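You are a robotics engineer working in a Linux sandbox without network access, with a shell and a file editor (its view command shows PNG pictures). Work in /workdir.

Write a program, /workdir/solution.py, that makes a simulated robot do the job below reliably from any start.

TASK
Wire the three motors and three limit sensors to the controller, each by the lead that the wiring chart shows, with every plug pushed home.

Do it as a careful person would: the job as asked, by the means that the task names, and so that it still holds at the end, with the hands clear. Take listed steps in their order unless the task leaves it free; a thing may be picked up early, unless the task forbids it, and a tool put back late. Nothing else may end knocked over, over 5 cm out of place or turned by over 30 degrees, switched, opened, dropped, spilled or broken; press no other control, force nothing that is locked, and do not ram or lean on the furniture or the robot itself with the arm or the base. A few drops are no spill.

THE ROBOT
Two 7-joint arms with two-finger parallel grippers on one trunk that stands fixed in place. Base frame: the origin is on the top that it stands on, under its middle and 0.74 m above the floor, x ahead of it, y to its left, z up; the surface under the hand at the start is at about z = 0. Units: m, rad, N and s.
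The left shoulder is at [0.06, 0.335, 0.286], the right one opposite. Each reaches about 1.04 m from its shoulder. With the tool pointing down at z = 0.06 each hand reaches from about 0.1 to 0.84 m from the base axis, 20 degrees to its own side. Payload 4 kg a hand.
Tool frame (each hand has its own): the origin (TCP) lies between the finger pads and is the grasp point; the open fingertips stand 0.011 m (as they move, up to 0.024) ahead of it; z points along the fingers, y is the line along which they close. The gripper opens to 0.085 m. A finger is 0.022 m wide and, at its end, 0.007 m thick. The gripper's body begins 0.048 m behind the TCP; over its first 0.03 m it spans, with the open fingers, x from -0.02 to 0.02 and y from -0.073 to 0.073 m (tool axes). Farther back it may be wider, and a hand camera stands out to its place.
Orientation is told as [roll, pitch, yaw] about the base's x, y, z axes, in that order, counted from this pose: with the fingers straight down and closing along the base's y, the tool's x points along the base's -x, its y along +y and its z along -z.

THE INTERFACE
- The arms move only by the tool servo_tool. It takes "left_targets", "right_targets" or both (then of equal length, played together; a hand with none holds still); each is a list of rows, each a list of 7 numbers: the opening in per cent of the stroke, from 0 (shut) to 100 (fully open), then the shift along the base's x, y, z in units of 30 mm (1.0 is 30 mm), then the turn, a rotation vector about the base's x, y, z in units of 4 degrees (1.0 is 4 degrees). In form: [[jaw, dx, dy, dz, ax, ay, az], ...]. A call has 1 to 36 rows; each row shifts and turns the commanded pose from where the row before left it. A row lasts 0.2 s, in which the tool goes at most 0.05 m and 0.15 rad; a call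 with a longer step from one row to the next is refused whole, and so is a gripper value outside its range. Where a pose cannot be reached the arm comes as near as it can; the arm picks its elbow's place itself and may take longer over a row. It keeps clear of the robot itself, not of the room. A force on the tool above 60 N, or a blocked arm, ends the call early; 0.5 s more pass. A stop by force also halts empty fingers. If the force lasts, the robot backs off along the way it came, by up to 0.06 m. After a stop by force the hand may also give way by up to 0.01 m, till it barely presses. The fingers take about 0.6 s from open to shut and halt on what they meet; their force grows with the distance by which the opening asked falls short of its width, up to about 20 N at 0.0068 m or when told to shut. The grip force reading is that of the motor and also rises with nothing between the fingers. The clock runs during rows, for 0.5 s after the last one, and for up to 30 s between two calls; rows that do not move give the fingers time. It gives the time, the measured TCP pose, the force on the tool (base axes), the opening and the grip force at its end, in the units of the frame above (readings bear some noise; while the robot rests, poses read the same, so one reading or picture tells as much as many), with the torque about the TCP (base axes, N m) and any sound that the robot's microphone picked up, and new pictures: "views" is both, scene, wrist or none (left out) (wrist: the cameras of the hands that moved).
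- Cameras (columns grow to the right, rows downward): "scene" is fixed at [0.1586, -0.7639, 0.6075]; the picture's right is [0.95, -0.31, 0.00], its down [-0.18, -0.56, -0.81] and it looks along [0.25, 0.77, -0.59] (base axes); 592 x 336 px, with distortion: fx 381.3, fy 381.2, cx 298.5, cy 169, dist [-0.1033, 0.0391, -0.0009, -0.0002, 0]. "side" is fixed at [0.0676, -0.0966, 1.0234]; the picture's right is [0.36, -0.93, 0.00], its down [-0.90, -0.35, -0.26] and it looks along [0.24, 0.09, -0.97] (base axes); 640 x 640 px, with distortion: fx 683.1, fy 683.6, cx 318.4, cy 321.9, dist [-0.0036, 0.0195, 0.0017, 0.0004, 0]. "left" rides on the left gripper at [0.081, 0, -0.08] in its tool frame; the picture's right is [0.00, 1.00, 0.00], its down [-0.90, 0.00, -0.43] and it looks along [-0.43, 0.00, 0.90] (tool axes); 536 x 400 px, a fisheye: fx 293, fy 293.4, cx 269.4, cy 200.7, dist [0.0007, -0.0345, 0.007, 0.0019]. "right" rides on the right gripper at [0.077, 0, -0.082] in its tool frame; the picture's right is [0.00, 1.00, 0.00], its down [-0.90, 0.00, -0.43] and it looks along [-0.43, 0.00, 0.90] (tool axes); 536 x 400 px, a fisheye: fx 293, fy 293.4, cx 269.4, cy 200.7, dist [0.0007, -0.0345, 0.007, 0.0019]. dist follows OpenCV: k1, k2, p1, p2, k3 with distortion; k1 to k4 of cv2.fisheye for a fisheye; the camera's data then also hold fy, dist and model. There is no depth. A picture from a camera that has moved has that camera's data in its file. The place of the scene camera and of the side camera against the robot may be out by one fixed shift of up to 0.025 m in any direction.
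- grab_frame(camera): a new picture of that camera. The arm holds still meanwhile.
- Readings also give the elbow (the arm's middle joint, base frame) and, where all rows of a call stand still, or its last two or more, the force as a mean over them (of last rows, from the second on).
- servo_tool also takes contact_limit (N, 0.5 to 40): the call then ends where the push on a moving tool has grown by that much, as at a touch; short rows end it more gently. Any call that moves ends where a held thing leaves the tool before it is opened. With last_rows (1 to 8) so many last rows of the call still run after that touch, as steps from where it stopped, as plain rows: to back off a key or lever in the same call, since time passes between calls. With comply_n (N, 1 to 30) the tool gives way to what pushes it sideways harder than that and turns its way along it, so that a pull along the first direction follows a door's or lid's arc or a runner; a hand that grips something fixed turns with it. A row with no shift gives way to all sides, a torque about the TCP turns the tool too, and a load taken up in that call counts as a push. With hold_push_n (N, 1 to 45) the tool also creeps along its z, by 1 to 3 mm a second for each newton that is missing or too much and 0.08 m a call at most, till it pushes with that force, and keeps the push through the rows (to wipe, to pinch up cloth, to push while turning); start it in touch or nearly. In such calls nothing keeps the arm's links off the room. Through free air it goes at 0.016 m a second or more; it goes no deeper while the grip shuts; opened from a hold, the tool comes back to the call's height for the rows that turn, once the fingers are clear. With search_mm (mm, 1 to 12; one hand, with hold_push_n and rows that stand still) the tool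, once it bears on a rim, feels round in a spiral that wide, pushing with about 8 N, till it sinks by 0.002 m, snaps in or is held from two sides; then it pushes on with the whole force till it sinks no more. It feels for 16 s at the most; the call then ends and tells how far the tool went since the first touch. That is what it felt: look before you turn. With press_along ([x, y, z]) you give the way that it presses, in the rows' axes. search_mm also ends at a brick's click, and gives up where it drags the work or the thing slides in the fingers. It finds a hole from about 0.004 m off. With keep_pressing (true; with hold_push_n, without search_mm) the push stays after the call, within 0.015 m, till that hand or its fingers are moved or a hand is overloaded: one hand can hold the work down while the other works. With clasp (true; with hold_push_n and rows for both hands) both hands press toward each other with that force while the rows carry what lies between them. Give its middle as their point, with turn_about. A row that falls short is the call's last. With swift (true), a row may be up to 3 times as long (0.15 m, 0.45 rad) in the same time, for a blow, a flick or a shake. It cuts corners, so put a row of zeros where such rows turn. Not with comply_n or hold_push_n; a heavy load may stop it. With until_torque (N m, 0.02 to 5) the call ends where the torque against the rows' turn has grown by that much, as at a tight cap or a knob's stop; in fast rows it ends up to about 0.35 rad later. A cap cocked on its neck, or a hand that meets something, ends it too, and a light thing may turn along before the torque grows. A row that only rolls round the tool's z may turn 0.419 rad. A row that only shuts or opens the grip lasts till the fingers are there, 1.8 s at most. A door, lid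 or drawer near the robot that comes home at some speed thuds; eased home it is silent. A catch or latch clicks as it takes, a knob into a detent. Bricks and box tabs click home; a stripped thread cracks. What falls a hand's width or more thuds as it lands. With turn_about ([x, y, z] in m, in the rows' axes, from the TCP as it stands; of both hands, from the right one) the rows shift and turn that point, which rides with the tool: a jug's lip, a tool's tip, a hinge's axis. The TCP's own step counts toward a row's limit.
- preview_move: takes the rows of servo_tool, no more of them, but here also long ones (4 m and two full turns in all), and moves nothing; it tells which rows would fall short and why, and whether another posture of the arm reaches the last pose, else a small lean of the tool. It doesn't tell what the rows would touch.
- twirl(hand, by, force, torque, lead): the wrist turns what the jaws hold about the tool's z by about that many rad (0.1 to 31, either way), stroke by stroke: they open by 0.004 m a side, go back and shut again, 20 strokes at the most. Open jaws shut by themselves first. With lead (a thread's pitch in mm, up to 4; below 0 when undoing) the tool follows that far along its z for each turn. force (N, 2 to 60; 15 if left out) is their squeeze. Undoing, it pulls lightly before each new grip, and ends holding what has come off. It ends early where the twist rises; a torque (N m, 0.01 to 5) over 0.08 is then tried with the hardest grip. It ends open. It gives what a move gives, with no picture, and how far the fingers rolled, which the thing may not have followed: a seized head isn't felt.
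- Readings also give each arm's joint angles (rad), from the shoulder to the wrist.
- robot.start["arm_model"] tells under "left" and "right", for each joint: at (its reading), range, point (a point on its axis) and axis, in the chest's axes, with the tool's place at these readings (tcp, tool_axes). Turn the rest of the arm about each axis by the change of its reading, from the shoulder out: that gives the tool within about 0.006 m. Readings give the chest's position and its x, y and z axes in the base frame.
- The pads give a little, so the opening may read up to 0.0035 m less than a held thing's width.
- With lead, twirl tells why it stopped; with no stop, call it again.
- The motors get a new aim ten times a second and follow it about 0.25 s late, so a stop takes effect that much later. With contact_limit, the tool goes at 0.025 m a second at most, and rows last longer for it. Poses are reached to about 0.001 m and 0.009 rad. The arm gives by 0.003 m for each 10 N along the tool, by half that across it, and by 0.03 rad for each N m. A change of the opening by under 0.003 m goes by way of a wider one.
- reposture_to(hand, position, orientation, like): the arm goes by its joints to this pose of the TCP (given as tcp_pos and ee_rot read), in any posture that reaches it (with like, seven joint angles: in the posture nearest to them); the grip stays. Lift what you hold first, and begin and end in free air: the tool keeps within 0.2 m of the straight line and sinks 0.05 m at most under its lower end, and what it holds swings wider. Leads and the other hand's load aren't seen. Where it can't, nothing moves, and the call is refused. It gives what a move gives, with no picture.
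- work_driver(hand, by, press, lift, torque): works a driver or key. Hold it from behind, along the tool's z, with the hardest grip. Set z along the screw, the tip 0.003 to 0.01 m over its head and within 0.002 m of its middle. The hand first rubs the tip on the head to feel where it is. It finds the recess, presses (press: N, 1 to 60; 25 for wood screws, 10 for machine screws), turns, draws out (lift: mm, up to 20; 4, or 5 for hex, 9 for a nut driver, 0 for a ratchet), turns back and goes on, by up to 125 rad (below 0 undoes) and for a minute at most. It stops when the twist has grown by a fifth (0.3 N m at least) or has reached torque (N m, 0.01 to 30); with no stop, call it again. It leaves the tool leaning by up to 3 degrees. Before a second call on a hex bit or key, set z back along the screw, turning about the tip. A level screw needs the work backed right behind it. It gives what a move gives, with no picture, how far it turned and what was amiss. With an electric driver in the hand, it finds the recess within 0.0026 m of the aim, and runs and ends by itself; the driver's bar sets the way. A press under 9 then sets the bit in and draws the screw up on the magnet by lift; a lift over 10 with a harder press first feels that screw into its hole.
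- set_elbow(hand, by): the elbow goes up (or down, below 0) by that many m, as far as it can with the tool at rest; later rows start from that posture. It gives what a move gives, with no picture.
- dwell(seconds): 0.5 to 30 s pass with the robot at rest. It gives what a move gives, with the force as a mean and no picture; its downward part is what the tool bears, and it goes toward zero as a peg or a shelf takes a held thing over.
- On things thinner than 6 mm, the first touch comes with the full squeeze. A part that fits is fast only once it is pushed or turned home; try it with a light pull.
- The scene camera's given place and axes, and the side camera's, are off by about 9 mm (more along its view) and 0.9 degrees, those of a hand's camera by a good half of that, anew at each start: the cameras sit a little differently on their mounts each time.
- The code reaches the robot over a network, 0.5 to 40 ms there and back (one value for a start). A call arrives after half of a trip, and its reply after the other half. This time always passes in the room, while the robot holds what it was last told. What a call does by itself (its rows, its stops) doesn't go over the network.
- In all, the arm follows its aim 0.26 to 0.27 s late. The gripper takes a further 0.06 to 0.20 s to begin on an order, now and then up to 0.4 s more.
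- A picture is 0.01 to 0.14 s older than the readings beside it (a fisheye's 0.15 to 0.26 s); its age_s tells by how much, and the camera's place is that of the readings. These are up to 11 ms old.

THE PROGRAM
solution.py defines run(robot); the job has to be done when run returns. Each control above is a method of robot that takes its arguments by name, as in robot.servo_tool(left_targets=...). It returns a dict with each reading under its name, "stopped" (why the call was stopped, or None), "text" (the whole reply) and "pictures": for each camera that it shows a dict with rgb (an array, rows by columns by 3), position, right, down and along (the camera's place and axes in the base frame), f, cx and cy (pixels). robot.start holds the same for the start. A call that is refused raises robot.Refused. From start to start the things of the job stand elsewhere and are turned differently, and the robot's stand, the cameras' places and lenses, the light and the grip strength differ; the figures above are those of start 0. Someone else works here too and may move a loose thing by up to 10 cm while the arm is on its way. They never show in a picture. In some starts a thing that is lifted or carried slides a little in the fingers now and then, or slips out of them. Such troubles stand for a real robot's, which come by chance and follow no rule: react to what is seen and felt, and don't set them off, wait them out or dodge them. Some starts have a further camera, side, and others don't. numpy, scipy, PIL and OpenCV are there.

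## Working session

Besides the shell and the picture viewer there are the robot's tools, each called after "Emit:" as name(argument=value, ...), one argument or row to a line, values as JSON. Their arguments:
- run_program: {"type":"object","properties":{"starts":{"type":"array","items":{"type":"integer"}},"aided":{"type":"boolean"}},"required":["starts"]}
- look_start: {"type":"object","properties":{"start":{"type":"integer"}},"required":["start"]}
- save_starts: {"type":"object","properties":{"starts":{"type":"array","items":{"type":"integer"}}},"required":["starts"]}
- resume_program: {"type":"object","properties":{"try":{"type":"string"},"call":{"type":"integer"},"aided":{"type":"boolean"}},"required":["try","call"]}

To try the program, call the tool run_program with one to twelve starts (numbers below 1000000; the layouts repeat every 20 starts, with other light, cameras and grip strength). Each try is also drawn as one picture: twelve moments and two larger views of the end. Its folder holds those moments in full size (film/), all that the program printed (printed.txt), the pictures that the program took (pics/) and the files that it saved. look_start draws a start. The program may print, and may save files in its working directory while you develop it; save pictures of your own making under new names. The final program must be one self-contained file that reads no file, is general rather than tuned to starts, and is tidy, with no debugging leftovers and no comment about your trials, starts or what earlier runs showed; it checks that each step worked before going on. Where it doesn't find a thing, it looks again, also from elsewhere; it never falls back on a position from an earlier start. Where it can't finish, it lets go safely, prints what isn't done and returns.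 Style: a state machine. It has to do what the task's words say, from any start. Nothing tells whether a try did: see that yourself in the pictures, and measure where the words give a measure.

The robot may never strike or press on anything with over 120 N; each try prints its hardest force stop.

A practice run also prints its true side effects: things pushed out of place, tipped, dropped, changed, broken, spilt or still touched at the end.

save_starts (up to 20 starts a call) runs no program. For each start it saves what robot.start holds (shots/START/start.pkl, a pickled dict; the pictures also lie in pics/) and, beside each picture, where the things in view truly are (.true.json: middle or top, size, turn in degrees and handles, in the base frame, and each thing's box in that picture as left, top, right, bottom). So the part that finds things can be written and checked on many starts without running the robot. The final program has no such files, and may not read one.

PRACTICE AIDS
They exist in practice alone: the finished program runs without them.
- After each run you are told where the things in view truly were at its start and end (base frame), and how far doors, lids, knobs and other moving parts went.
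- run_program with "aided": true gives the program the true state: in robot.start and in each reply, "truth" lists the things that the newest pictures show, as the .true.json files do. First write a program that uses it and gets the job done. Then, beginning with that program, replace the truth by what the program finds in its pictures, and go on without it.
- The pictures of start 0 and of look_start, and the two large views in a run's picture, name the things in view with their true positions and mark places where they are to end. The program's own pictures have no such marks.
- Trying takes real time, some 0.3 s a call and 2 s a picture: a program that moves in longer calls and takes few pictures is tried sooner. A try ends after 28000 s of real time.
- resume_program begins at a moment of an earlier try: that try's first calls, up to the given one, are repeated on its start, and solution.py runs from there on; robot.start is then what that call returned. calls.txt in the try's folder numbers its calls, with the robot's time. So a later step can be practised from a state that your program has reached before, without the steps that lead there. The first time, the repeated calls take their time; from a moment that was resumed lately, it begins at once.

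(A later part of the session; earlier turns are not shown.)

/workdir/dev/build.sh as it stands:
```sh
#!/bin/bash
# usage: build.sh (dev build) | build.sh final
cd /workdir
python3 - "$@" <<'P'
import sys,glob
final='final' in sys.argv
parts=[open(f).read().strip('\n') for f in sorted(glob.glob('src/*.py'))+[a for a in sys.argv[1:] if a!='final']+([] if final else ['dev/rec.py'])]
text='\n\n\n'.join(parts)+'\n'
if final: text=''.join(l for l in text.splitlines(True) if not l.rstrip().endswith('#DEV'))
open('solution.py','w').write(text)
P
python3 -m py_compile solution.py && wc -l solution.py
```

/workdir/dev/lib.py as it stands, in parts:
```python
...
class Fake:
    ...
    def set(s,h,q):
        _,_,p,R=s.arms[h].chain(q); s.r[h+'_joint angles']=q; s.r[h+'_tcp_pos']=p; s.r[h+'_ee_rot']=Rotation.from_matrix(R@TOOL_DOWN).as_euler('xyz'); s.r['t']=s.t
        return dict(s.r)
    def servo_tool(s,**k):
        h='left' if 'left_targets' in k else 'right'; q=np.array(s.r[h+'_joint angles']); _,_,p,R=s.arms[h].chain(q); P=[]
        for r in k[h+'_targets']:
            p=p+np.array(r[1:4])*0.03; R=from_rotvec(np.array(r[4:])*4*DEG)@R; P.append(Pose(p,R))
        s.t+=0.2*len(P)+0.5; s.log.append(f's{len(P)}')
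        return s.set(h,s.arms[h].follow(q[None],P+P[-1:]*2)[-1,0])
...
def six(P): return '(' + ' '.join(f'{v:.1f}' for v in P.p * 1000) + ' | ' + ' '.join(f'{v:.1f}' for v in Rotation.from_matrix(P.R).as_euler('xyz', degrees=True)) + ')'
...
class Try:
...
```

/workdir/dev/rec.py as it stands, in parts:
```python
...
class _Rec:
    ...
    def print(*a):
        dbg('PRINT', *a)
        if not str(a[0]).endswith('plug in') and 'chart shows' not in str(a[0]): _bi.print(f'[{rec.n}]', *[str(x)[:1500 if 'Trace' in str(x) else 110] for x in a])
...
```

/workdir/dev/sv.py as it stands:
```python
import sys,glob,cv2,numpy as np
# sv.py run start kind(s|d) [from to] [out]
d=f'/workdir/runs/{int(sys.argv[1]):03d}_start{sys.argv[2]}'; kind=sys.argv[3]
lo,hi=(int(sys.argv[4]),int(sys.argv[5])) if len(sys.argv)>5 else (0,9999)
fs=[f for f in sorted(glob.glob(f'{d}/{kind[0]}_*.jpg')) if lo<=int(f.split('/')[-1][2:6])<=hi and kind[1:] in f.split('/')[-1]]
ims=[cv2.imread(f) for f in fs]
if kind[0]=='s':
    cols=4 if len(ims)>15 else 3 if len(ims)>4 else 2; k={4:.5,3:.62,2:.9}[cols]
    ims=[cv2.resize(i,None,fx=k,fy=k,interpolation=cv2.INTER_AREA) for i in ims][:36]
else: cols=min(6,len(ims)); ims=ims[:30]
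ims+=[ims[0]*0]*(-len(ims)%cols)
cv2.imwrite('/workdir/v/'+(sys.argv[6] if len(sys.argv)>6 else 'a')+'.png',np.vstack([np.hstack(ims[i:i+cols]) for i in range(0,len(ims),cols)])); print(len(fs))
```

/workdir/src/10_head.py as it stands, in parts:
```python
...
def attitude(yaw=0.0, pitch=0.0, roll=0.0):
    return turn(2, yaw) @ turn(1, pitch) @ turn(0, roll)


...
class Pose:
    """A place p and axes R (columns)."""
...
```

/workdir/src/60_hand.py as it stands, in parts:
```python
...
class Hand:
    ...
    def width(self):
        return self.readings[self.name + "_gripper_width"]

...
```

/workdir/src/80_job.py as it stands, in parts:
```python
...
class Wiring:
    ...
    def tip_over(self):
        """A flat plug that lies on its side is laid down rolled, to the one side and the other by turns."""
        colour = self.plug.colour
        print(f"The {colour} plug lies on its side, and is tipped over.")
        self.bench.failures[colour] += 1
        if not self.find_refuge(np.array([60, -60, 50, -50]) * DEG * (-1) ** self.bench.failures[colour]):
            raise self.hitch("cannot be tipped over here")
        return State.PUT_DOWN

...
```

```bash
cd /workdir/dev; ./build.sh; cat > t68.py <<'P'
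from lib import *
import sys
for st in map(int,sys.argv[2:]):
    T=Try(int(sys.argv[1]),st); L=T.log.split('\n')
    for i,l in enumerate(L):
        if 'lies on its side' in l:
            n=int(l[1:].split()[0]); c=[x for x in L[:i] if '] close' in x][-1]; w=[x for x in L[:i] if '] shut' in x][-1].split()[3]
            hn='left' if 'left_targets' in T.R[n][1] else 'right'; out=[]
            for k in (n+2,n+3):
                r=T.R[k][2]; ro,pi,ya=r[hn+'_ee_rot']; P=Pose(r[hn+'_tcp_pos'],attitude(ya,pi,ro)); out.append(six(P)+' w%.1f'%(1000*r[hn+'_gripper_width']))
            print(st,n,l.split()[4],w,c[c.rindex('('):],'->',out[0],out[1][-6:])
P
python3 t68.py 31 309 287 304 290; python3 sv.py 31 309 s 330 580
```

```text
1936 solution.py
309 45 green 0.0177 (409.2 -124.5 7.4 | -1.2 2.2 -82.1) -> (307.8 -105.9 36.1 | -52.6 -14.8 -63.6) w17.7  w29.2
309 236 green 0.0162 (234.5 -162.4 5.2 | 1.8 -3.1 115.2) -> (268.8 -125.3 35.8 | 51.8 -12.5 134.1) w16.2  w27.2
309 367 green 0.0158 (199.9 -176.8 5.1 | -2.0 -3.8 135.6) -> (225.6 -174.6 38.0 | 63.2 -14.3 109.7) w15.8  w26.5
309 385 green 0.0157 (189.7 -204.3 6.9 | -3.8 -4.0 147.6) -> (224.4 -191.3 37.2 | 63.5 -14.1 121.4) w15.7  w26.6
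309 405 green 0.016 (193.1 -219.2 6.7 | -1.8 -4.1 151.9) -> (237.5 -188.0 36.8 | 62.2 -11.7 131.1) w16.0  w26.8
309 426 green 0.0158 (201.3 -226.0 5.7 | -0.6 -5.0 153.6) -> (239.2 -206.8 37.0 | 62.2 -11.7 133.1) w15.8  w26.7
309 444 green 0.0161 (204.2 -240.6 5.4 | -0.3 -4.9 157.9) -> (256.0 -205.8 36.1 | 62.5 -12.3 136.1) w16.1  w26.9
309 464 green 0.0159 (200.8 -249.5 6.4 | 0.8 -3.0 162.4) -> (220.4 -258.0 35.7 | -61.3 -9.7 -179.8) w15.9  w27.2
309 487 green 0.0159 (217.5 -230.5 5.0 | 0.1 -3.4 147.4) -> (249.4 -206.3 35.1 | 61.0 -9.2 131.3) w15.9  w26.7
309 505 green 0.0163 (195.6 -256.1 6.0 | -0.1 -3.1 166.6) -> (225.3 -257.7 33.8 | -61.3 -8.7 -177.4) w16.3  w27.3
309 529 green 0.016 (222.9 -229.2 6.6 | 0.8 -2.9 146.1) -> (281.4 -269.4 36.6 | 51.8 -12.5 130.6) w16.0  w26.8
309 553 green 0.0163 (229.4 -346.5 6.4 | 1.0 -2.6 -158.4) -> (292.9 -342.3 33.7 | 61.5 -9.6 149.8) w16.3  w26.8
309 571 green 0.0159 (286.2 -399.5 5.7 | -0.3 -2.5 -139.4) -> (318.7 -379.2 35.8 | 61.5 -10.0 -157.1) w15.9  w26.7
287 146 blue 0.0178 (286.3 598.2 5.7 | 0.3 -0.8 76.4) -> (276.0 598.3 36.7 | -50.5 -7.1 49.8) w17.8  w29.1
287 276 green 0.0159 (285.5 597.0 8.5 | 6.2 -2.3 102.3) -> (292.3 572.3 78.7 | -0.2 -10.7 102.0) w10.8  w10.8
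287 291 green 0.0162 (287.8 607.9 7.7 | 7.2 -2.1 95.7) -> (260.0 596.5 35.9 | 50.3 -4.9 124.8) w16.2  w26.9
287 343 green 0.0163 (236.4 586.0 7.9 | 4.0 -1.7 109.2) -> (231.6 571.9 35.1 | 50.4 -5.5 102.6) w16.1  w26.8
287 371 green 0.0158 (212.5 571.0 8.4 | 4.2 -5.1 110.8) -> (233.6 568.5 35.8 | 50.4 -6.6 102.4) w15.8  w26.7
287 399 green 0.016 (212.2 569.6 7.3 | 1.3 -10.6 109.9) -> (233.8 571.7 35.0 | 49.9 -2.5 106.3) w16.0  w26.7
287 426 green 0.0158 (212.2 569.7 5.5 | -0.7 -12.3 108.7) -> (234.7 569.0 36.2 | 50.1 -3.7 104.0) w15.8  w26.7
287 588 green 0.0158 (215.1 570.5 4.4 | 0.0 -3.5 103.1) -> (220.2 550.5 72.6 | -0.3 -4.7 103.1) w11.0  w11.0
287 612 green 0.016 (218.6 573.2 8.0 | 7.7 -2.6 99.5) -> (229.4 530.7 35.1 | 49.8 -0.2 99.0) w16.0  w26.9
304 92 green 0.0186 (422.8 244.8 7.3 | 0.1 -0.3 93.6) -> (389.6 81.8 35.6 | 50.1 -4.3 18.8) w18.3  w29.3
304 393 blue 0.0164 (287.2 -233.1 6.7 | 4.6 -2.0 81.5) -> (267.1 -249.0 34.6 | 50.3 -5.3 73.7) w16.4  w27.1
290 210 blue 0.0181 (336.7 705.4 8.3 | -0.2 0.5 94.7) -> (319.2 693.2 34.4 | -60.4 -5.9 104.6) w18.1  w28.7
290 475 red 0.0158 (319.8 540.0 8.8 | 0.1 0.2 -2.2) -> (323.5 524.0 34.6 | 60.3 -5.4 23.8) w15.8  w26.7
12
```

View /workdir/v/a.png

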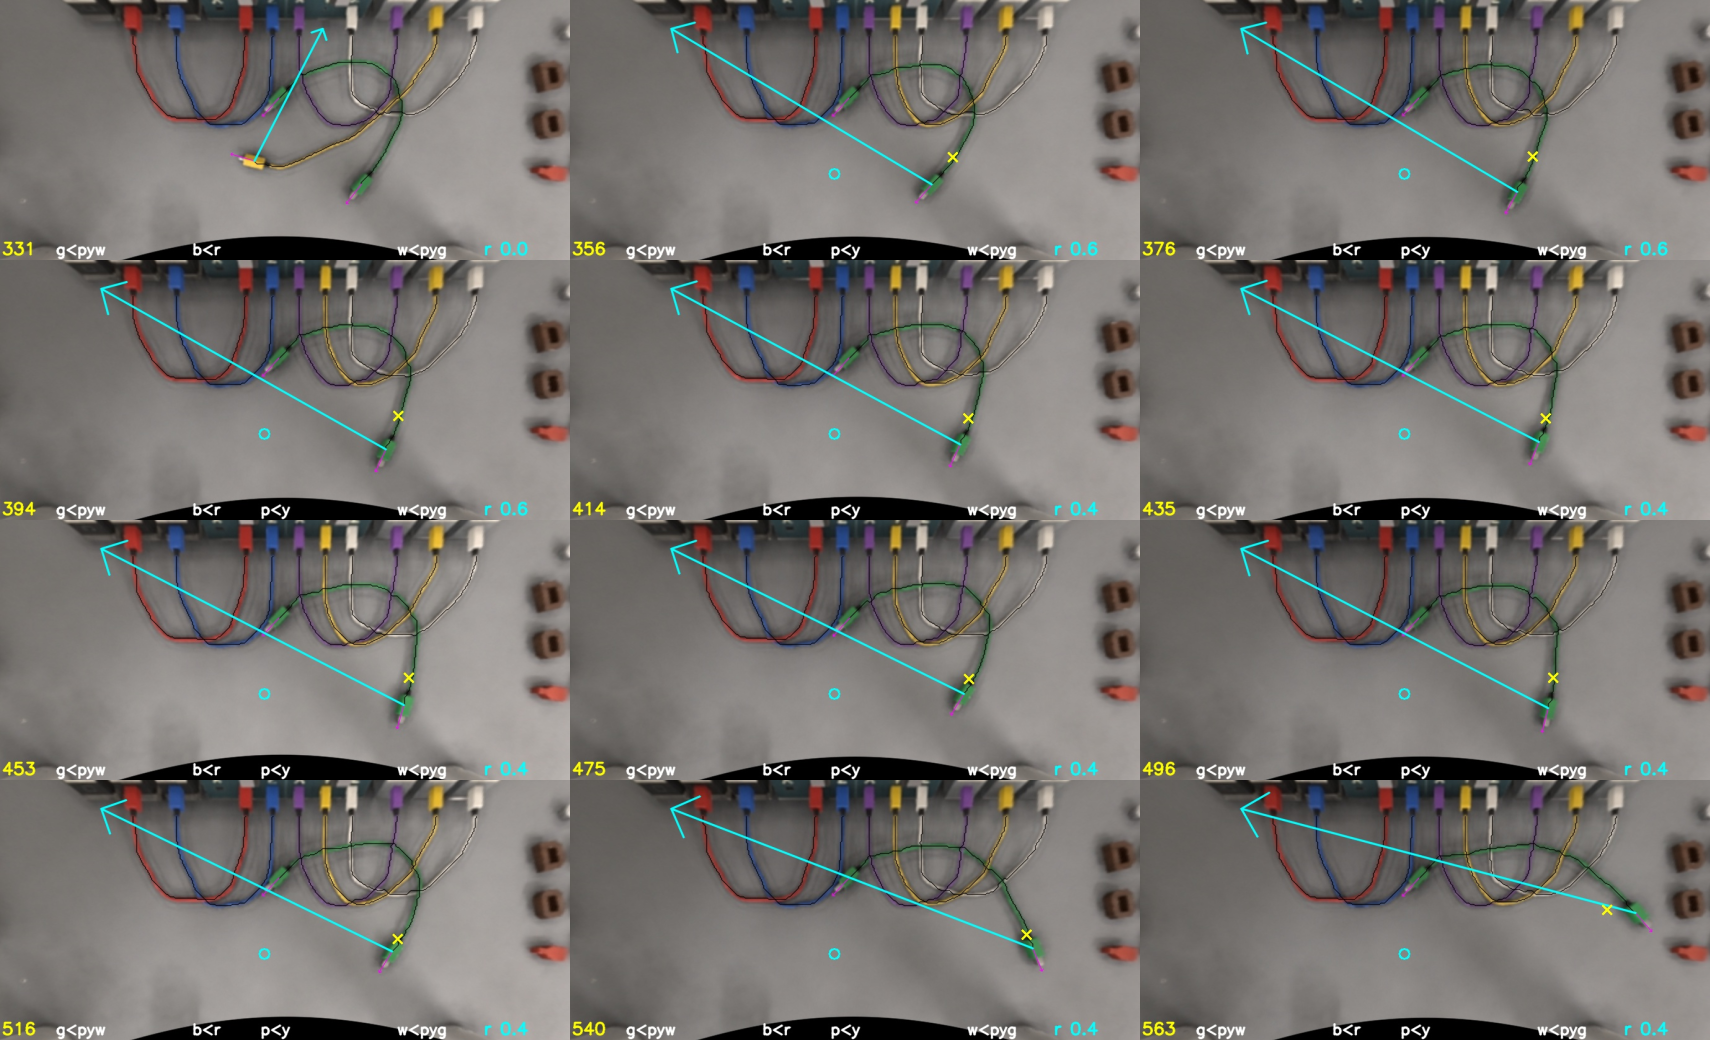

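```bash
cd /workdir; ls; wc -l src/*.py; cat dev/build.sh; cat dev/x_tip.py
```

```text
__pycache__
dev
pics
runs
shots
solution.py
src
src_bak_022
src_bak_023
src_bak_024
src_bak_026
src_bak_027
src_bak_030
start0
v
   192 src/10_head.py
    95 src/20_row.py
   159 src/30_plugs.py
   116 src/40_leads.py
   146 src/50_arm.py
   240 src/60_hand.py
   106 src/70_plan.py
   314 src/75_bench.py
   488 src/80_job.py
  1856 total
#!/bin/bash
# usage: build.sh (dev build) | build.sh final
cd /workdir
python3 - "$@" <<'P'
import sys,glob
final='final' in sys.argv
parts=[open(f).read().strip('\n') for f in sorted(glob.glob('src/*.py'))+[a for a in sys.argv[1:] if a!='final']+([] if final else ['dev/rec.py'])]
text='\n\n\n'.join(parts)+'\n'
if final: text=''.join(l for l in text.splitlines(True) if not l.rstrip().endswith('#DEV'))
open('solution.py','w').write(text)
P
python3 -m py_compile solution.py && wc -l solution.py
_W = Wiring
class Wiring(_W):
    count = 0
    tipped = 0
    def grasp(self):
        state = super().grasp()
        if state is State.HOIST and self.plug.kind is BLADE and not self.tipped:
            self.tipped = 1
            print("TEST TIP")
            return self.tip_over()
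        return state
    def hoist(self):
        state = super().hoist()
        self.count += 1
        if self.count == 4:
            self.hand.glide(opening=0.04, rest=4); self.hand.glide(opening=0, rest=3)
            raise self.hitch("TEST DROP")
        return state
```

```bash
cd /workdir; cat src/80_job.py
```

```text
# ---------------------------------------------------------------- the state machine

class State(Enum):
    (FIND_DEVICES, CALIBRATE, READ_CHART, SURVEY, CHOOSE, RAKE, APPROACH, GRASP, UNPLUG, HOIST, PUT_DOWN, CARRY,
     INSERT, PUSH_HOME, RELEASE, PRESS_AGAIN, VERIFY, RECOVER, PARK, DONE) = range(20)


class Wiring:
    """Each state is a method of the same name, which returns the next state or raises a Hitch."""
    WITH_PLUG = (State.APPROACH, State.GRASP, State.UNPLUG, State.HOIST, State.PUT_DOWN, State.CARRY, State.INSERT,
                 State.PUSH_HOME, State.RELEASE)
    MOST_HITCHES, MOST_PUSHES = 60, 2
    LEEWAY = 0.011          # the fingers open by so much to let go
    PULL = 4                # N; half of what draws a plug out of its socket
    SHORT = 0.0009          # a plug that is seen to stand out farther is pushed again

    def __init__(self, robot):
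        self.readings = dict(robot.start)
        self.left, self.right = (Hand(robot, name, self.readings) for name in HANDS)
        self.left.other, self.right.other = self.right, self.left
        self.hand = self.right                  # the one at work; the other one is parked
        self.first_views = [self.left.view(), self.right.view()]
        between = (self.left.pose.p + self.right.pose.p) / 2
        self.set_room(0.45, between[1], max(self.left.pose.p[1], self.left.arm.shoulder[1]) + 0.08)      # till more is seen
        self.bench = self.plan = None
        self.grip = None                        # the held plug's pose in the tool frame
        self.gaps, self.doubts = {}, []         # by socket, as seen since something was last moved; sockets to look at
        self.unpressed = list(SOCKETS)          # their plugs still get a last push
        self.hitches, self.pushes = Counter(), Counter()

    def run(self, state):
        while state is not State.DONE:
            try:
                dbg("STATE", state.name)  #DEV
                state = getattr(self, state.name.lower())()
            except Exception as hitch:      # whatever the fault, the hands have to end safe
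                if not isinstance(hitch, Hitch): print(_tb.format_exc())  #DEV
                print(f"{state.name}: {hitch}")
                state = self.after_hitch(state)
        undone = [f"{socket.name} ({'not seen to be home' if socket in self.room.filled else 'no plug'})"
                  for socket in SOCKETS if not self.is_home(socket)]
        print(f"Not done: {', '.join(undone)}." if undone else "All twelve plugs are home.")

    def after_hitch(self, state):
        self.hitches[state] += 1
        if state is State.PARK:
            return State.DONE
        if self.bench is None:
            return state if self.hitches[state] < 3 else State.PARK
        if sum(self.hitches.values()) > self.MOST_HITCHES:
            return State.PARK
        if state in self.WITH_PLUG:
            self.bench.note_trouble(self.plug)
        if state is State.PUT_DOWN and not self.plan.move.summits:
            self.grip = None
        return State.SURVEY if state is State.RECOVER else State.RECOVER

    # ---- what the states share

    @property
    def plug(self):
        return self.plan.move.plug

    @property
    def goal(self):
        return self.plan.move.goals[0]

    def redirect(self, **changes):
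        self.plan = self.plan._replace(move=self.plan.move._replace(**changes))

    def is_home(self, socket):
        gap = self.gaps.get(socket)
        return gap is not None and gap < (self.SHORT if self.pushes[socket] < self.MOST_PUSHES else 2 * self.SHORT)

    def set_room(self, face, middle, edge):
        columns = [hand.arm.shoulder[:2] for hand in (self.left, self.right)]
        self.room = self.left.room = self.right.room = Room(face, middle, edge, columns)

    def use(self, hand):
        if hand is not self.hand:
            self.hand.park()
            self.hand = hand
        return hand

    def look_from(self, *poses, opening=STROKE / 3):
        """A view from the first of these poses that a hand can reach, or None."""
        for hand, pose in product((self.hand, self.hand.other), poses):
            if hand.ways([pose], opening) and self.use(hand).go_to([pose], opening):
                return hand.look()
        return None

    def hitch(self, what):
        return Hitch(f"the {self.plug.colour} plug {what}")

    def hover(self, distance, or_other_hand=False):
        """Brings the hand above the plug in work."""
        grasp = self.plan.grasp
        if not self.use(self.plan.hand).go_to([backed(grasp.pose, distance)] + self.plan.poses[1:], grasp.opening, self.plan.wrist):
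            plan = or_other_hand and self.bench.plan_move(self.plan.move, self.bench.grasps.get(self.plug, []), [self.hand.other])
            if not plan:
                raise self.hitch("is out of reach")
            self.plan = plan
            self.hover(distance)

    def measure_grip(self, spread, doubt):
        """Finds the plug between the fingers. Tells whether it is still there."""
        sight, kind = Sight(self.hand.look(), self.room), self.plug.kind
        if not self.hand.holds:
            return False
        pose, score = fit_plug([sight], self.plug.colour, kind, self.hand.pose @ self.grip,
                               [spread, 0.0006, spread, 0, 30 * spread, 0.01], [doubt, 0.001, doubt, 1, 50 * doubt, 0.02])
        grip = self.hand.pose.inverse() @ pose
        dbg("grip", round(score, 2), self.hand.width, "change", six(self.grip.inverse() @ grip), "is", six(Pose(-FINGERTIP * EZ, TOOL_DOWN).inverse() @ grip), sights=[sight], plug=self.plug._replace(pose=pose))  #DEV
        if score > 0.35:
            self.grip = grip
        return score > 0.35

    def path_to(self, pose):
        """The hand's poses that take the held plug to above a pose."""
        path = (lay_path(self.goal.pivot, pose) if self.plan.move.summits
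                else carry_path(self.hand.pose @ self.grip, pose, self.goal.pivot, self.room.face))
        return [self.hand.eased(pose @ self.grip.inverse()) for pose in path]

    def delivery(self):
        """The hand's poses that take the held plug to its goal."""
        if self.goal.socket:
            return [*self.path_to(self.inserted(-0.007) @ self.grip), self.inserted(self.plug.kind.tip_length)]
        down = self.goal.pose.shifted(0.002 * EZ) @ self.grip.inverse()
        down = down.shifted(max(0.003 - lowest_point(down, self.plug.kind.width + self.LEEWAY), 0) * EZ)
        return [*self.path_to(self.goal.pose), down.shifted(0.015 * EZ), down]

    def guard(self):
        """Where the lead may be caught, a move is slow and stops at a pull."""
        return {"contact_limit": self.PULL} if self.bench.may_snag(self.plug.colour) else {}

    def tip(self, share=1.0):
        """A pose on the held plug's metal tip, in the tool frame."""
        return self.grip @ Pose((BODY_LENGTH / 2 + share * self.plug.kind.tip_length) * EX, np.eye(3))

    def depth(self):
        """How far the held plug's tip is beyond the sockets' plane."""
        return (self.hand.row.inverse() @ self.hand.pose @ self.tip()).p[0]

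    def inserted(self, depth, pitch=0.0):
        """The hand's pose with the plug's tip so deep in its socket (or before it, below 0)."""
        return self.hand.row @ Pose([depth, self.goal.socket.offset, -SOCKET_PLAY], turn(1, pitch)) @ self.tip().inverse()

    def find_refuge(self, rolls=(0,)):
        """Makes a place near by the held plug's goal, at one of these rolls. Tells whether there is one."""
        hand, held = self.hand, self.hand.pose @ self.grip
        pivot = held.apply(-CABLE_LENGTH * EX)[:2] if self.plan.move.summits else self.goal.pivot
        for goal in self.bench.refuges(self.plug.colour, held, pivot, rolls):
            self.redirect(goals=[goal], summits=[])
            if np.isfinite(hand.strain(hand.q[None], [hand.pose, *self.delivery()], hand.width)[0]):
                return True
        return False

    def let_go(self, distance=0.035):
        """Opens the fingers a little and backs away."""
        self.hand.glide(opening=min(self.hand.width + self.LEEWAY, STROKE), rest=4)
        self.grip = None
        self.hand.move(backed(self.hand.pose, distance))

    def rise(self):
        """Lifts the empty hand. It opens wide where there is room, since a twisted plug can stay wedged in it."""
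        pose, wide = self.hand.pose, 0.06
        opening = wide if self.room.hand_gap(pose.p, pose.R, wide) > 0.003 else None
        self.hand.glide(backed(pose, max(0.11 - pose.p[2], 0)), opening=opening, step=0.015)

    def plan_push(self, socket, gap):
        """Plans to take hold of a plug in its socket. Tells whether a hand can."""
        self.plan = self.bench.plan_seated(socket, gap, (self.hand, self.hand.other))
        if self.plan:
            self.gaps = {}
        return self.plan is not None

    def seat_gap(self, sight, socket):
        """How far the socket's plug stands out from home; None where it is not seen there."""
        home, colour = seat(self.hand.row, socket), self.bench.chart[socket.line]
        pose, score = fit_plug([sight], colour, socket.kind, home, [0.003, 0.0006, 0, 0, 0, 0.01], [0.02, 0.001, 1, 1, 1, 0.02])
        dbg("seat", socket.name, round(score, 2), six(home.inverse() @ pose), sights=[sight], plug=Plug(colour, socket.kind, pose))  #DEV
        return home.p[0] - pose.p[0] if score > 0.4 else None

    # ---- the states that get ready

    def find_devices(self):
        """Looks for the row of devices from where the hands start, and if need be from places between them."""
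        rows = [find_row(view) for view in self.first_views]
        for aside in (0, 0.12, -0.12, 0.25, -0.25):
            if max(rows)[0] < 0.7:
                view = self.look_from(hand_pose([0.42, self.room.middle + aside, 0.34]), opening=STROKE)
                rows += [find_row(view)] if view else []
        score, face, middle = max(rows)
        if score < 0.62:
            raise Hitch("the controller is not to be seen")
        end = middle + ROW_SPAN[1]
        edge = min(find_table_edge(self.first_views[0], (face, middle)) or end + 0.1, end + 0.14)
        dbg("row", score, face, middle, edge)  #DEV
        self.set_room(face, middle, edge)
        if self.left.pose.p[1] > edge - 0.11:
            self.left.move(self.left.pose.shifted(-0.08 * EY))      # away from the wall
        self.left.parked, self.right.parked = self.left.q, self.right.q
        self.hand = self.left if middle > 0.1 else self.right
        return State.CALIBRATE

    def calibrate(self):
        """Each hand looks at the sockets from three sides."""
        for hand in [hand for hand in (self.hand.other, self.hand) if hand.row is None]:
            room = self.room
            y, pictures = np.clip(0.3 * hand.arm.shoulder[1], room.middle - 0.22, room.middle + 0.05), []
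            for back, turned in ((0.06, 35), (0.08, 22), (0.05, 15)):
                poses = [hand_pose([room.face - back, y - 0.04 * side, 0.08 + 0.02 * abs(side)], side * turned * DEG, 12 * DEG)
                         for side in (-1, 0, 1)]
                if hand.row is None and self.use(hand).go_to(poses, STROKE):
                    pictures += [hand.look(pose).picture for pose in poses]
                    hand.row, hand.mount = calibrate(pictures, room) or (None, hand.mount)
            if hand.row is None:
                raise Hitch(f"the {hand.name} camera does not make out the sockets")
            dbg("calibrated", hand.name, six(hand.row), six(hand.mount))  #DEV
            self.set_room(*hand.row.p[:2], room.edge)
        return State.READ_CHART

    def read_chart(self):
        for back, aside, height, tilt in ((0.02, 0, 0.2, 30), (0, 0.02, 0.33, 10), (0.03, 0.02, 0.25, 35)):
            pose = hand_pose([self.room.face - back, self.room.middle + aside, height], 0, tilt * DEG)
            view = self.look_from(pose, opening=STROKE)
            chart = view and read_chart(view, self.room)
            if chart:
                print("The chart shows:", ", ".join(f"{s.name} {chart[s.line]}" for s in SOCKETS if not s.on_controller))
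                self.bench = Bench(self.room, chart)
                return State.SURVEY
        raise Hitch("the chart cannot be read")

    # ---- the states that decide

    def survey(self):
        """Looks at the leads from above, and from elsewhere while some are missing."""
        room, bench, table = self.room, self.bench, None
        sought = bench.wanted()
        if not sought:
            self.doubts = [socket for socket in SOCKETS if socket not in self.gaps]
            return State.PRESS_AGAIN if self.unpressed else State.VERIFY if self.doubts else State.PARK
        for back, aside, height, tilt in ((0.17, 0, 0.35, 0), (0.12, 0.17, 0.22, 0), (0.12, -0.17, 0.22, 0),
                                          (0.19, 0.15, 0.26, -22), (0.19, -0.15, 0.26, -22)):
            place = [room.face - back, room.middle + aside, height]
            view = sought and self.look_from(*[hand_pose(place, yaw * DEG, tilt * DEG) for yaw in (0, 15, -15)])
            if view:
                sight = Sight(view, room)
                table = table or Table(sight)
                table.add(sight, {colour: bench.kinds[colour] for colour in sought})
                bench.update(table)
                dbg("survey", [(c[0], round(arc_lengths(l.line)[-1], 2), sum(p is not None for p in l.plugs), "".join(o[0] for o in l.covers)) for c, l in bench.leads.items()], survey=sight, leads=bench.leads.values())  #DEV
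                self.doubts = [socket for socket in SOCKETS if socket not in self.gaps
                               and table.shows_plug(bench.chart[socket.line], seat(room.row, socket)) != (socket in room.filled)]
                if self.doubts:
                    return State.VERIFY
                sought = bench.missing()
        if table is None:
            raise Hitch("neither hand gets a view of the table")
        return State.CHOOSE

    def choose(self):
        self.plan = self.bench.next_plan((self.hand, self.hand.other))
        if self.plan is None:
            self.bench.note_impasse()
            self.gaps, self.doubts = {}, SOCKETS
            return State.VERIFY
        self.gaps = {}
        dbg("plan", self.plan.hand.name, round(self.plan.cost, 1), plan=self.plan)  #DEV
        return State.RAKE if isinstance(self.plan.move, Stroke) else State.APPROACH

    def press_again(self):
        """Once all is wired, each plug gets a last push: the other leads may have tugged at it."""
        socket = self.unpressed.pop()
        return State.APPROACH if socket in self.room.filled and self.plan_push(socket, 0) else State.SURVEY

    def verify(self):
        """Looks at the sockets in doubt from near by, and takes up a plug that is not quite home."""
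        room = self.room
        for socket, yaw in product(self.doubts, (0, 25, -25)):
            if self.is_home(socket) or (yaw and socket not in room.filled and self.gaps.get(socket) is None):
                continue
            group = SOCKETS[SOCKETS.index(socket) // 3 * 3:][:3]
            place = seat(room.row, socket if yaw else group[1]).p + [-0.02, 0, 0.1]
            view = self.look_from(hand_pose(place, yaw * DEG, 10 * DEG), opening=STROKE)
            for other in [other for other in group if view and not self.is_home(other)]:
                gap = self.seat_gap(Sight(view, room), other)
                if gap is not None or other is socket:
                    self.gaps[other] = self.gaps.get(other) if gap is None else gap
        for socket in self.doubts:
            if self.gaps.setdefault(socket, None) is None and socket in room.filled:
                print(f"{socket.name}: its plug has come out")
                room.filled.remove(socket)
        room.filled |= {socket for socket, gap in self.gaps.items() if gap is not None}
        for socket, gap in self.gaps.items():
            if gap is not None and gap >= self.SHORT and self.pushes[socket] < self.MOST_PUSHES:
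                self.pushes[socket] += 1
                if self.plan_push(socket, gap):
                    return State.APPROACH
        return State.SURVEY

    # ---- the states that handle a lead

    def rake(self):
        """Sets the shut fingers down behind a cable and draws it aside."""
        hand, (above, down, end, _) = self.use(self.plan.hand), self.plan.poses
        self.bench.shifts[self.plan.move.colour] += 1
        self.bench.troubles.append((self.plan.move.colour, self.plan.move.spot.p[:2]))
        if not hand.go_to(self.plan.poses, 0):
            raise Hitch("the arm finds no way to the cable")
        hand.move(backed(down, 0.02), rest=2)
        hand.settle(backed(down, 0.02), 0.001)
        touched = hand.glide(down.shifted(-0.002 * EZ), step=0.0025, contact_limit=2.5)
        dbg("rake down", touched, six(down.inverse() @ hand.pose), lowest_point(hand.pose, 0), self.readings[hand.name + "_wrist_force"])  #DEV
        guard = {"contact_limit": 1.5 * self.PULL} if self.room.filled else {}
        hand.glide(hand.pose.shifted(end.p - down.p), step=0.005, hold_push_n=2, press_along=[0, 0, -1], **guard)
        dbg("raked", six(end.inverse() @ hand.pose), self.readings[hand.name + "_wrist_force"])  #DEV
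        hand.move(hand.pose.shifted(0.05 * EZ))
        return State.SURVEY

    def approach(self):
        """Looks at the plug from two heights, and fits the grasp to what is seen. It may lie propped on a cable."""
        sights = []
        for distance, spread in ((FAR_HOVER, [0.004, 0.004, 0, 0, 0, 0.1]), (NEAR_HOVER, [0.003, 0.003, 0.002, 0.05, 0.06, 0.08])):
            self.hover(distance, or_other_hand=not sights)
            sights.append(Sight(self.hand.look(), self.room))
            pose, score = fit_plug(sights, self.plug.colour, self.plug.kind, self.plug.pose, spread)
            if score < 0.65:
                loose = fit_plug(sights, self.plug.colour, self.plug.kind, pose, [0.005, 0.005, 0.008, 0.2, 0.3, 0.15], rounds=12)
                dbg("loose", round(score, 2), round(loose[1], 2), six(loose[0]))  #DEV
                if loose[1] > score + 0.1 and loose[0].p[2] > 0.004:
                    pose, score = loose
            dbg("close", round(score, 2), six(self.plug.pose.inverse() @ pose), six(pose), sights=sights, plug=self.plug._replace(pose=pose))  #DEV
            if score < 0.42:
                raise self.hitch("is not where it was seen")
            move = self.plan.move._replace(plug=self.plug._replace(pose=pose))
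            plan = self.bench.plan_move(move, grasps(move.plug, sights[0], self.room), [self.hand])
            if plan is None:
                self.bench.note_trouble(self.plug)
                raise self.hitch("cannot be taken as it lies")
            self.plan = plan
        return State.GRASP

    def grasp(self):
        hand, grasp, kind, pose = self.hand, self.plan.grasp, self.plug.kind, laid(self.plug)
        self.hover(NEAR_HOVER)
        hand.settle(backed(grasp.pose, NEAR_HOVER), 0.0008)
        touched = hand.glide(grasp.pose, step=0.0028, rest=1, contact_limit=4)
        dbg("down", round(grasp.cost, 1), grasp.opening, six(pose.inverse() @ grasp.pose @ Pose(FINGERTIP * EZ, TOOL_DOWN)), "err", six(grasp.pose.inverse() @ hand.pose), "low", lowest_point(hand.pose, hand.width), bool(touched))  #DEV
        if touched and hand.pose.apply(FINGERTIP * EZ)[2] > pose.p[2] + kind.height / 2 - 0.002:
            raise self.hitch("has something in the fingers' way")
        hand.glide(opening=0, rest=3)
        local = hand.pose.inverse() @ pose
        self.grip = Pose(local.p * [1, 0, 1], turn(1, np.arctan2(-local.R[2, 0], local.R[0, 0])))
        dbg("shut", hand.width, self.readings[hand.name + "_wrist_force"], self.readings[hand.name + "_gripper_force"])  #DEV
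        if not kind.height - 0.002 < hand.width < kind.width + 0.0022 or not self.measure_grip(0.0015, 0.001):
            self.let_go()
            raise self.hitch("is not squarely in the fingers")
        if self.plan.move.source:
            return State.UNPLUG if self.plan.move.summits else State.PUSH_HOME
        if kind is BLADE and hand.width < (kind.width + kind.height) / 2:
            return self.tip_over()
        return State.HOIST if self.plan.move.summits else State.CARRY

    def tip_over(self):
        """A flat plug that lies on its side is laid down rolled, to the one side and the other by turns."""
        colour = self.plug.colour
        print(f"The {colour} plug lies on its side, and is tipped over.")
        self.bench.failures[colour] += 1
        if not self.find_refuge(np.array([60, -60, 50, -50]) * DEG * (-1) ** self.bench.failures[colour]):
            raise self.hitch("cannot be tipped over here")
        return State.PUT_DOWN

    def unplug(self):
        print(f"{self.plan.move.source.name}: the {self.plug.colour} lead is unplugged, to be laid anew")
        self.bench.failures[self.plug.colour] += 1
        self.hand.move(self.hand.pose.shifted(-0.025 * EX), step=0.004)
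        if not self.measure_grip(0.003, 0.003):
            raise self.hitch("has left the fingers")
        return State.HOIST

    def hoist(self):
        """Lifts the lead till it hangs free, and takes it to where its tail is to lie."""
        hand, goals, (low, top) = self.hand, self.plan.move.goals, self.plan.poses[-2:]
        caught = hand.glide(low, top, step=0.025, contact_limit=self.PULL)
        dbg("hoisted", bool(caught), six(hand.pose), hand.width, self.readings[hand.name + "_wrist_force"])  #DEV
        for goal in goals[:24] if not caught and hand.holds else ():
            self.redirect(goals=[goal])
            if hand.travel(self.delivery(), 0, step=0.025, **self.guard()):
                hand.move(rest=4)
                self.bench.tails.append((self.plug.colour, goal.pivot))
                dbg("aimed", self.plug.colour, goal is goals[0], goal.socket and goal.socket.name, goal.pivot, six(hand.pose))  #DEV
                return State.CARRY if goal.socket else State.PUT_DOWN
        if hand.holds and hand.can_serve([low], 0):
            hand.move(low, step=0.025)
        raise self.hitch("cannot be lifted clear")

    def put_down(self):
        *path, down = self.delivery()
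        self.bench.shifts[self.plug.colour] += bool(self.plan.move.summits)
        self.hand.move(*path, step=0.025, **self.guard())
        self.hand.glide(down, step=0.003, contact_limit=3)
        self.let_go(0.018)
        self.rise()
        return State.SURVEY

    def carry(self):
        self.hand.move(*self.delivery()[:-1], step=0.025, **self.guard())
        if not self.measure_grip(0.003, 0.002):
            raise self.hitch("has left the fingers")
        return State.INSERT

    def insert(self):
        """Presses the plug's tip into the opening, feeling for it. The push tips the hand forward a little."""
        hand, kind = self.hand, self.plug.kind
        for search in (4, 6, 8):
            home = self.inserted(kind.tip_length)
            if self.room.hand_gap(home.p, home.R, kind.width) < 0.001:
                break
            hand.move(self.inserted(-0.005, -1.5 * DEG))
            hand.settle(self.inserted(-0.004, -1.5 * DEG), 0.0007)
            aim = hand.pose  #DEV
            hand.glide(rest=5, hold_push_n=14, press_along=hand.row.R[:, 0].tolist(), search_mm=search)
            dbg("pressed", "snap" in self.readings["text"], "depth", round(self.depth() * 1000, 1), "moved", six(Pose(hand.pose.p - aim.p, hand.pose.R @ aim.R.T)), self.readings[hand.name + "_wrist_force"])  #DEV
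            if not self.measure_grip(0.003, 0.003):
                break
            if self.depth() > 0.003:
                return State.PUSH_HOME
            hand.move(hand.pose.shifted(-(self.depth() + 0.008) * EX))
        raise self.hitch("does not go in")

    def push_home(self):
        """Straightens the plug about its tip and pushes, rocking it a little so that it cannot jam, till it sinks no more."""
        hand, pivot, along = self.hand, self.tip(0.5), self.hand.row.R[:, 0].tolist()
        for _ in range(3):
            before = self.depth()
            poses = [Pose((hand.pose @ pivot).p, hand.row.R @ turn(1, pitch * DEG)) @ pivot.inverse()
                     for pitch in (0, 0, 0, 0, 1.5, 1.5, -3, -3, -3, 0)]
            dbg("straighten", round(self.depth() * 1000, 1), six(hand.pose.inverse() @ poses[0]))  #DEV
            hand.glide(poses[0], step=0.002, rest=1)
            dbg("straight", round(self.depth() * 1000, 1), self.readings[self.hand.name + "_wrist_force"])  #DEV
            hand.glide(*poses[1:], rest=2, hold_push_n=19, press_along=along)
            dbg("pushed", round(self.depth() * 1000, 1), six(self.hand.pose), self.readings[self.hand.name + "_wrist_force"])  #DEV
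            hand.glide(rest=4, hold_push_n=1, press_along=along)
            dbg("eased", round(self.depth() * 1000, 1), six(self.hand.pose), self.readings[self.hand.name + "_wrist_force"])  #DEV
            if self.depth() > before + 0.0015:
                self.measure_grip(0.003, 0.003)     # a weak grip slides along the plug
            if self.depth() < before + 0.0015:
                break
        return State.RELEASE

    def release(self):
        socket = self.goal.socket
        self.let_go()
        self.room.filled.add(socket)
        gap = self.seat_gap(Sight(self.hand.look(), self.room), socket)
        if gap is None or gap >= self.SHORT:
            self.bench.failures[self.plug.colour] += 1
            self.doubts = [socket]
            return State.VERIFY
        print(f"{socket.name}: {self.plug.colour} plug in")
        return State.SURVEY

    # ---- the states that wind up

    def recover(self):
        """Gets the hand empty and up. A plug that is still held is laid down near by."""
        hand = self.hand
        if self.grip is not None and hand.holds:
            hand.glide(hand.pose.shifted(min(self.room.face - 0.035 - (hand.pose @ self.grip).p[0], 0) * EX))
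            if self.find_refuge():
                return State.PUT_DOWN
        if hand.holds:
            hand.glide(hand.pose.shifted(min(0.02 - lowest_point(hand.pose, hand.width), 0) * EZ), contact_limit=3)
        if hand.opening == 0:
            self.let_go()
        self.rise()
        return State.SURVEY

    def park(self):
        if self.hand.opening == 0:
            self.let_go()
        self.hand.park()
        return State.DONE


def run(robot):
    Wiring(robot).run(State.FIND_DEVICES)
```

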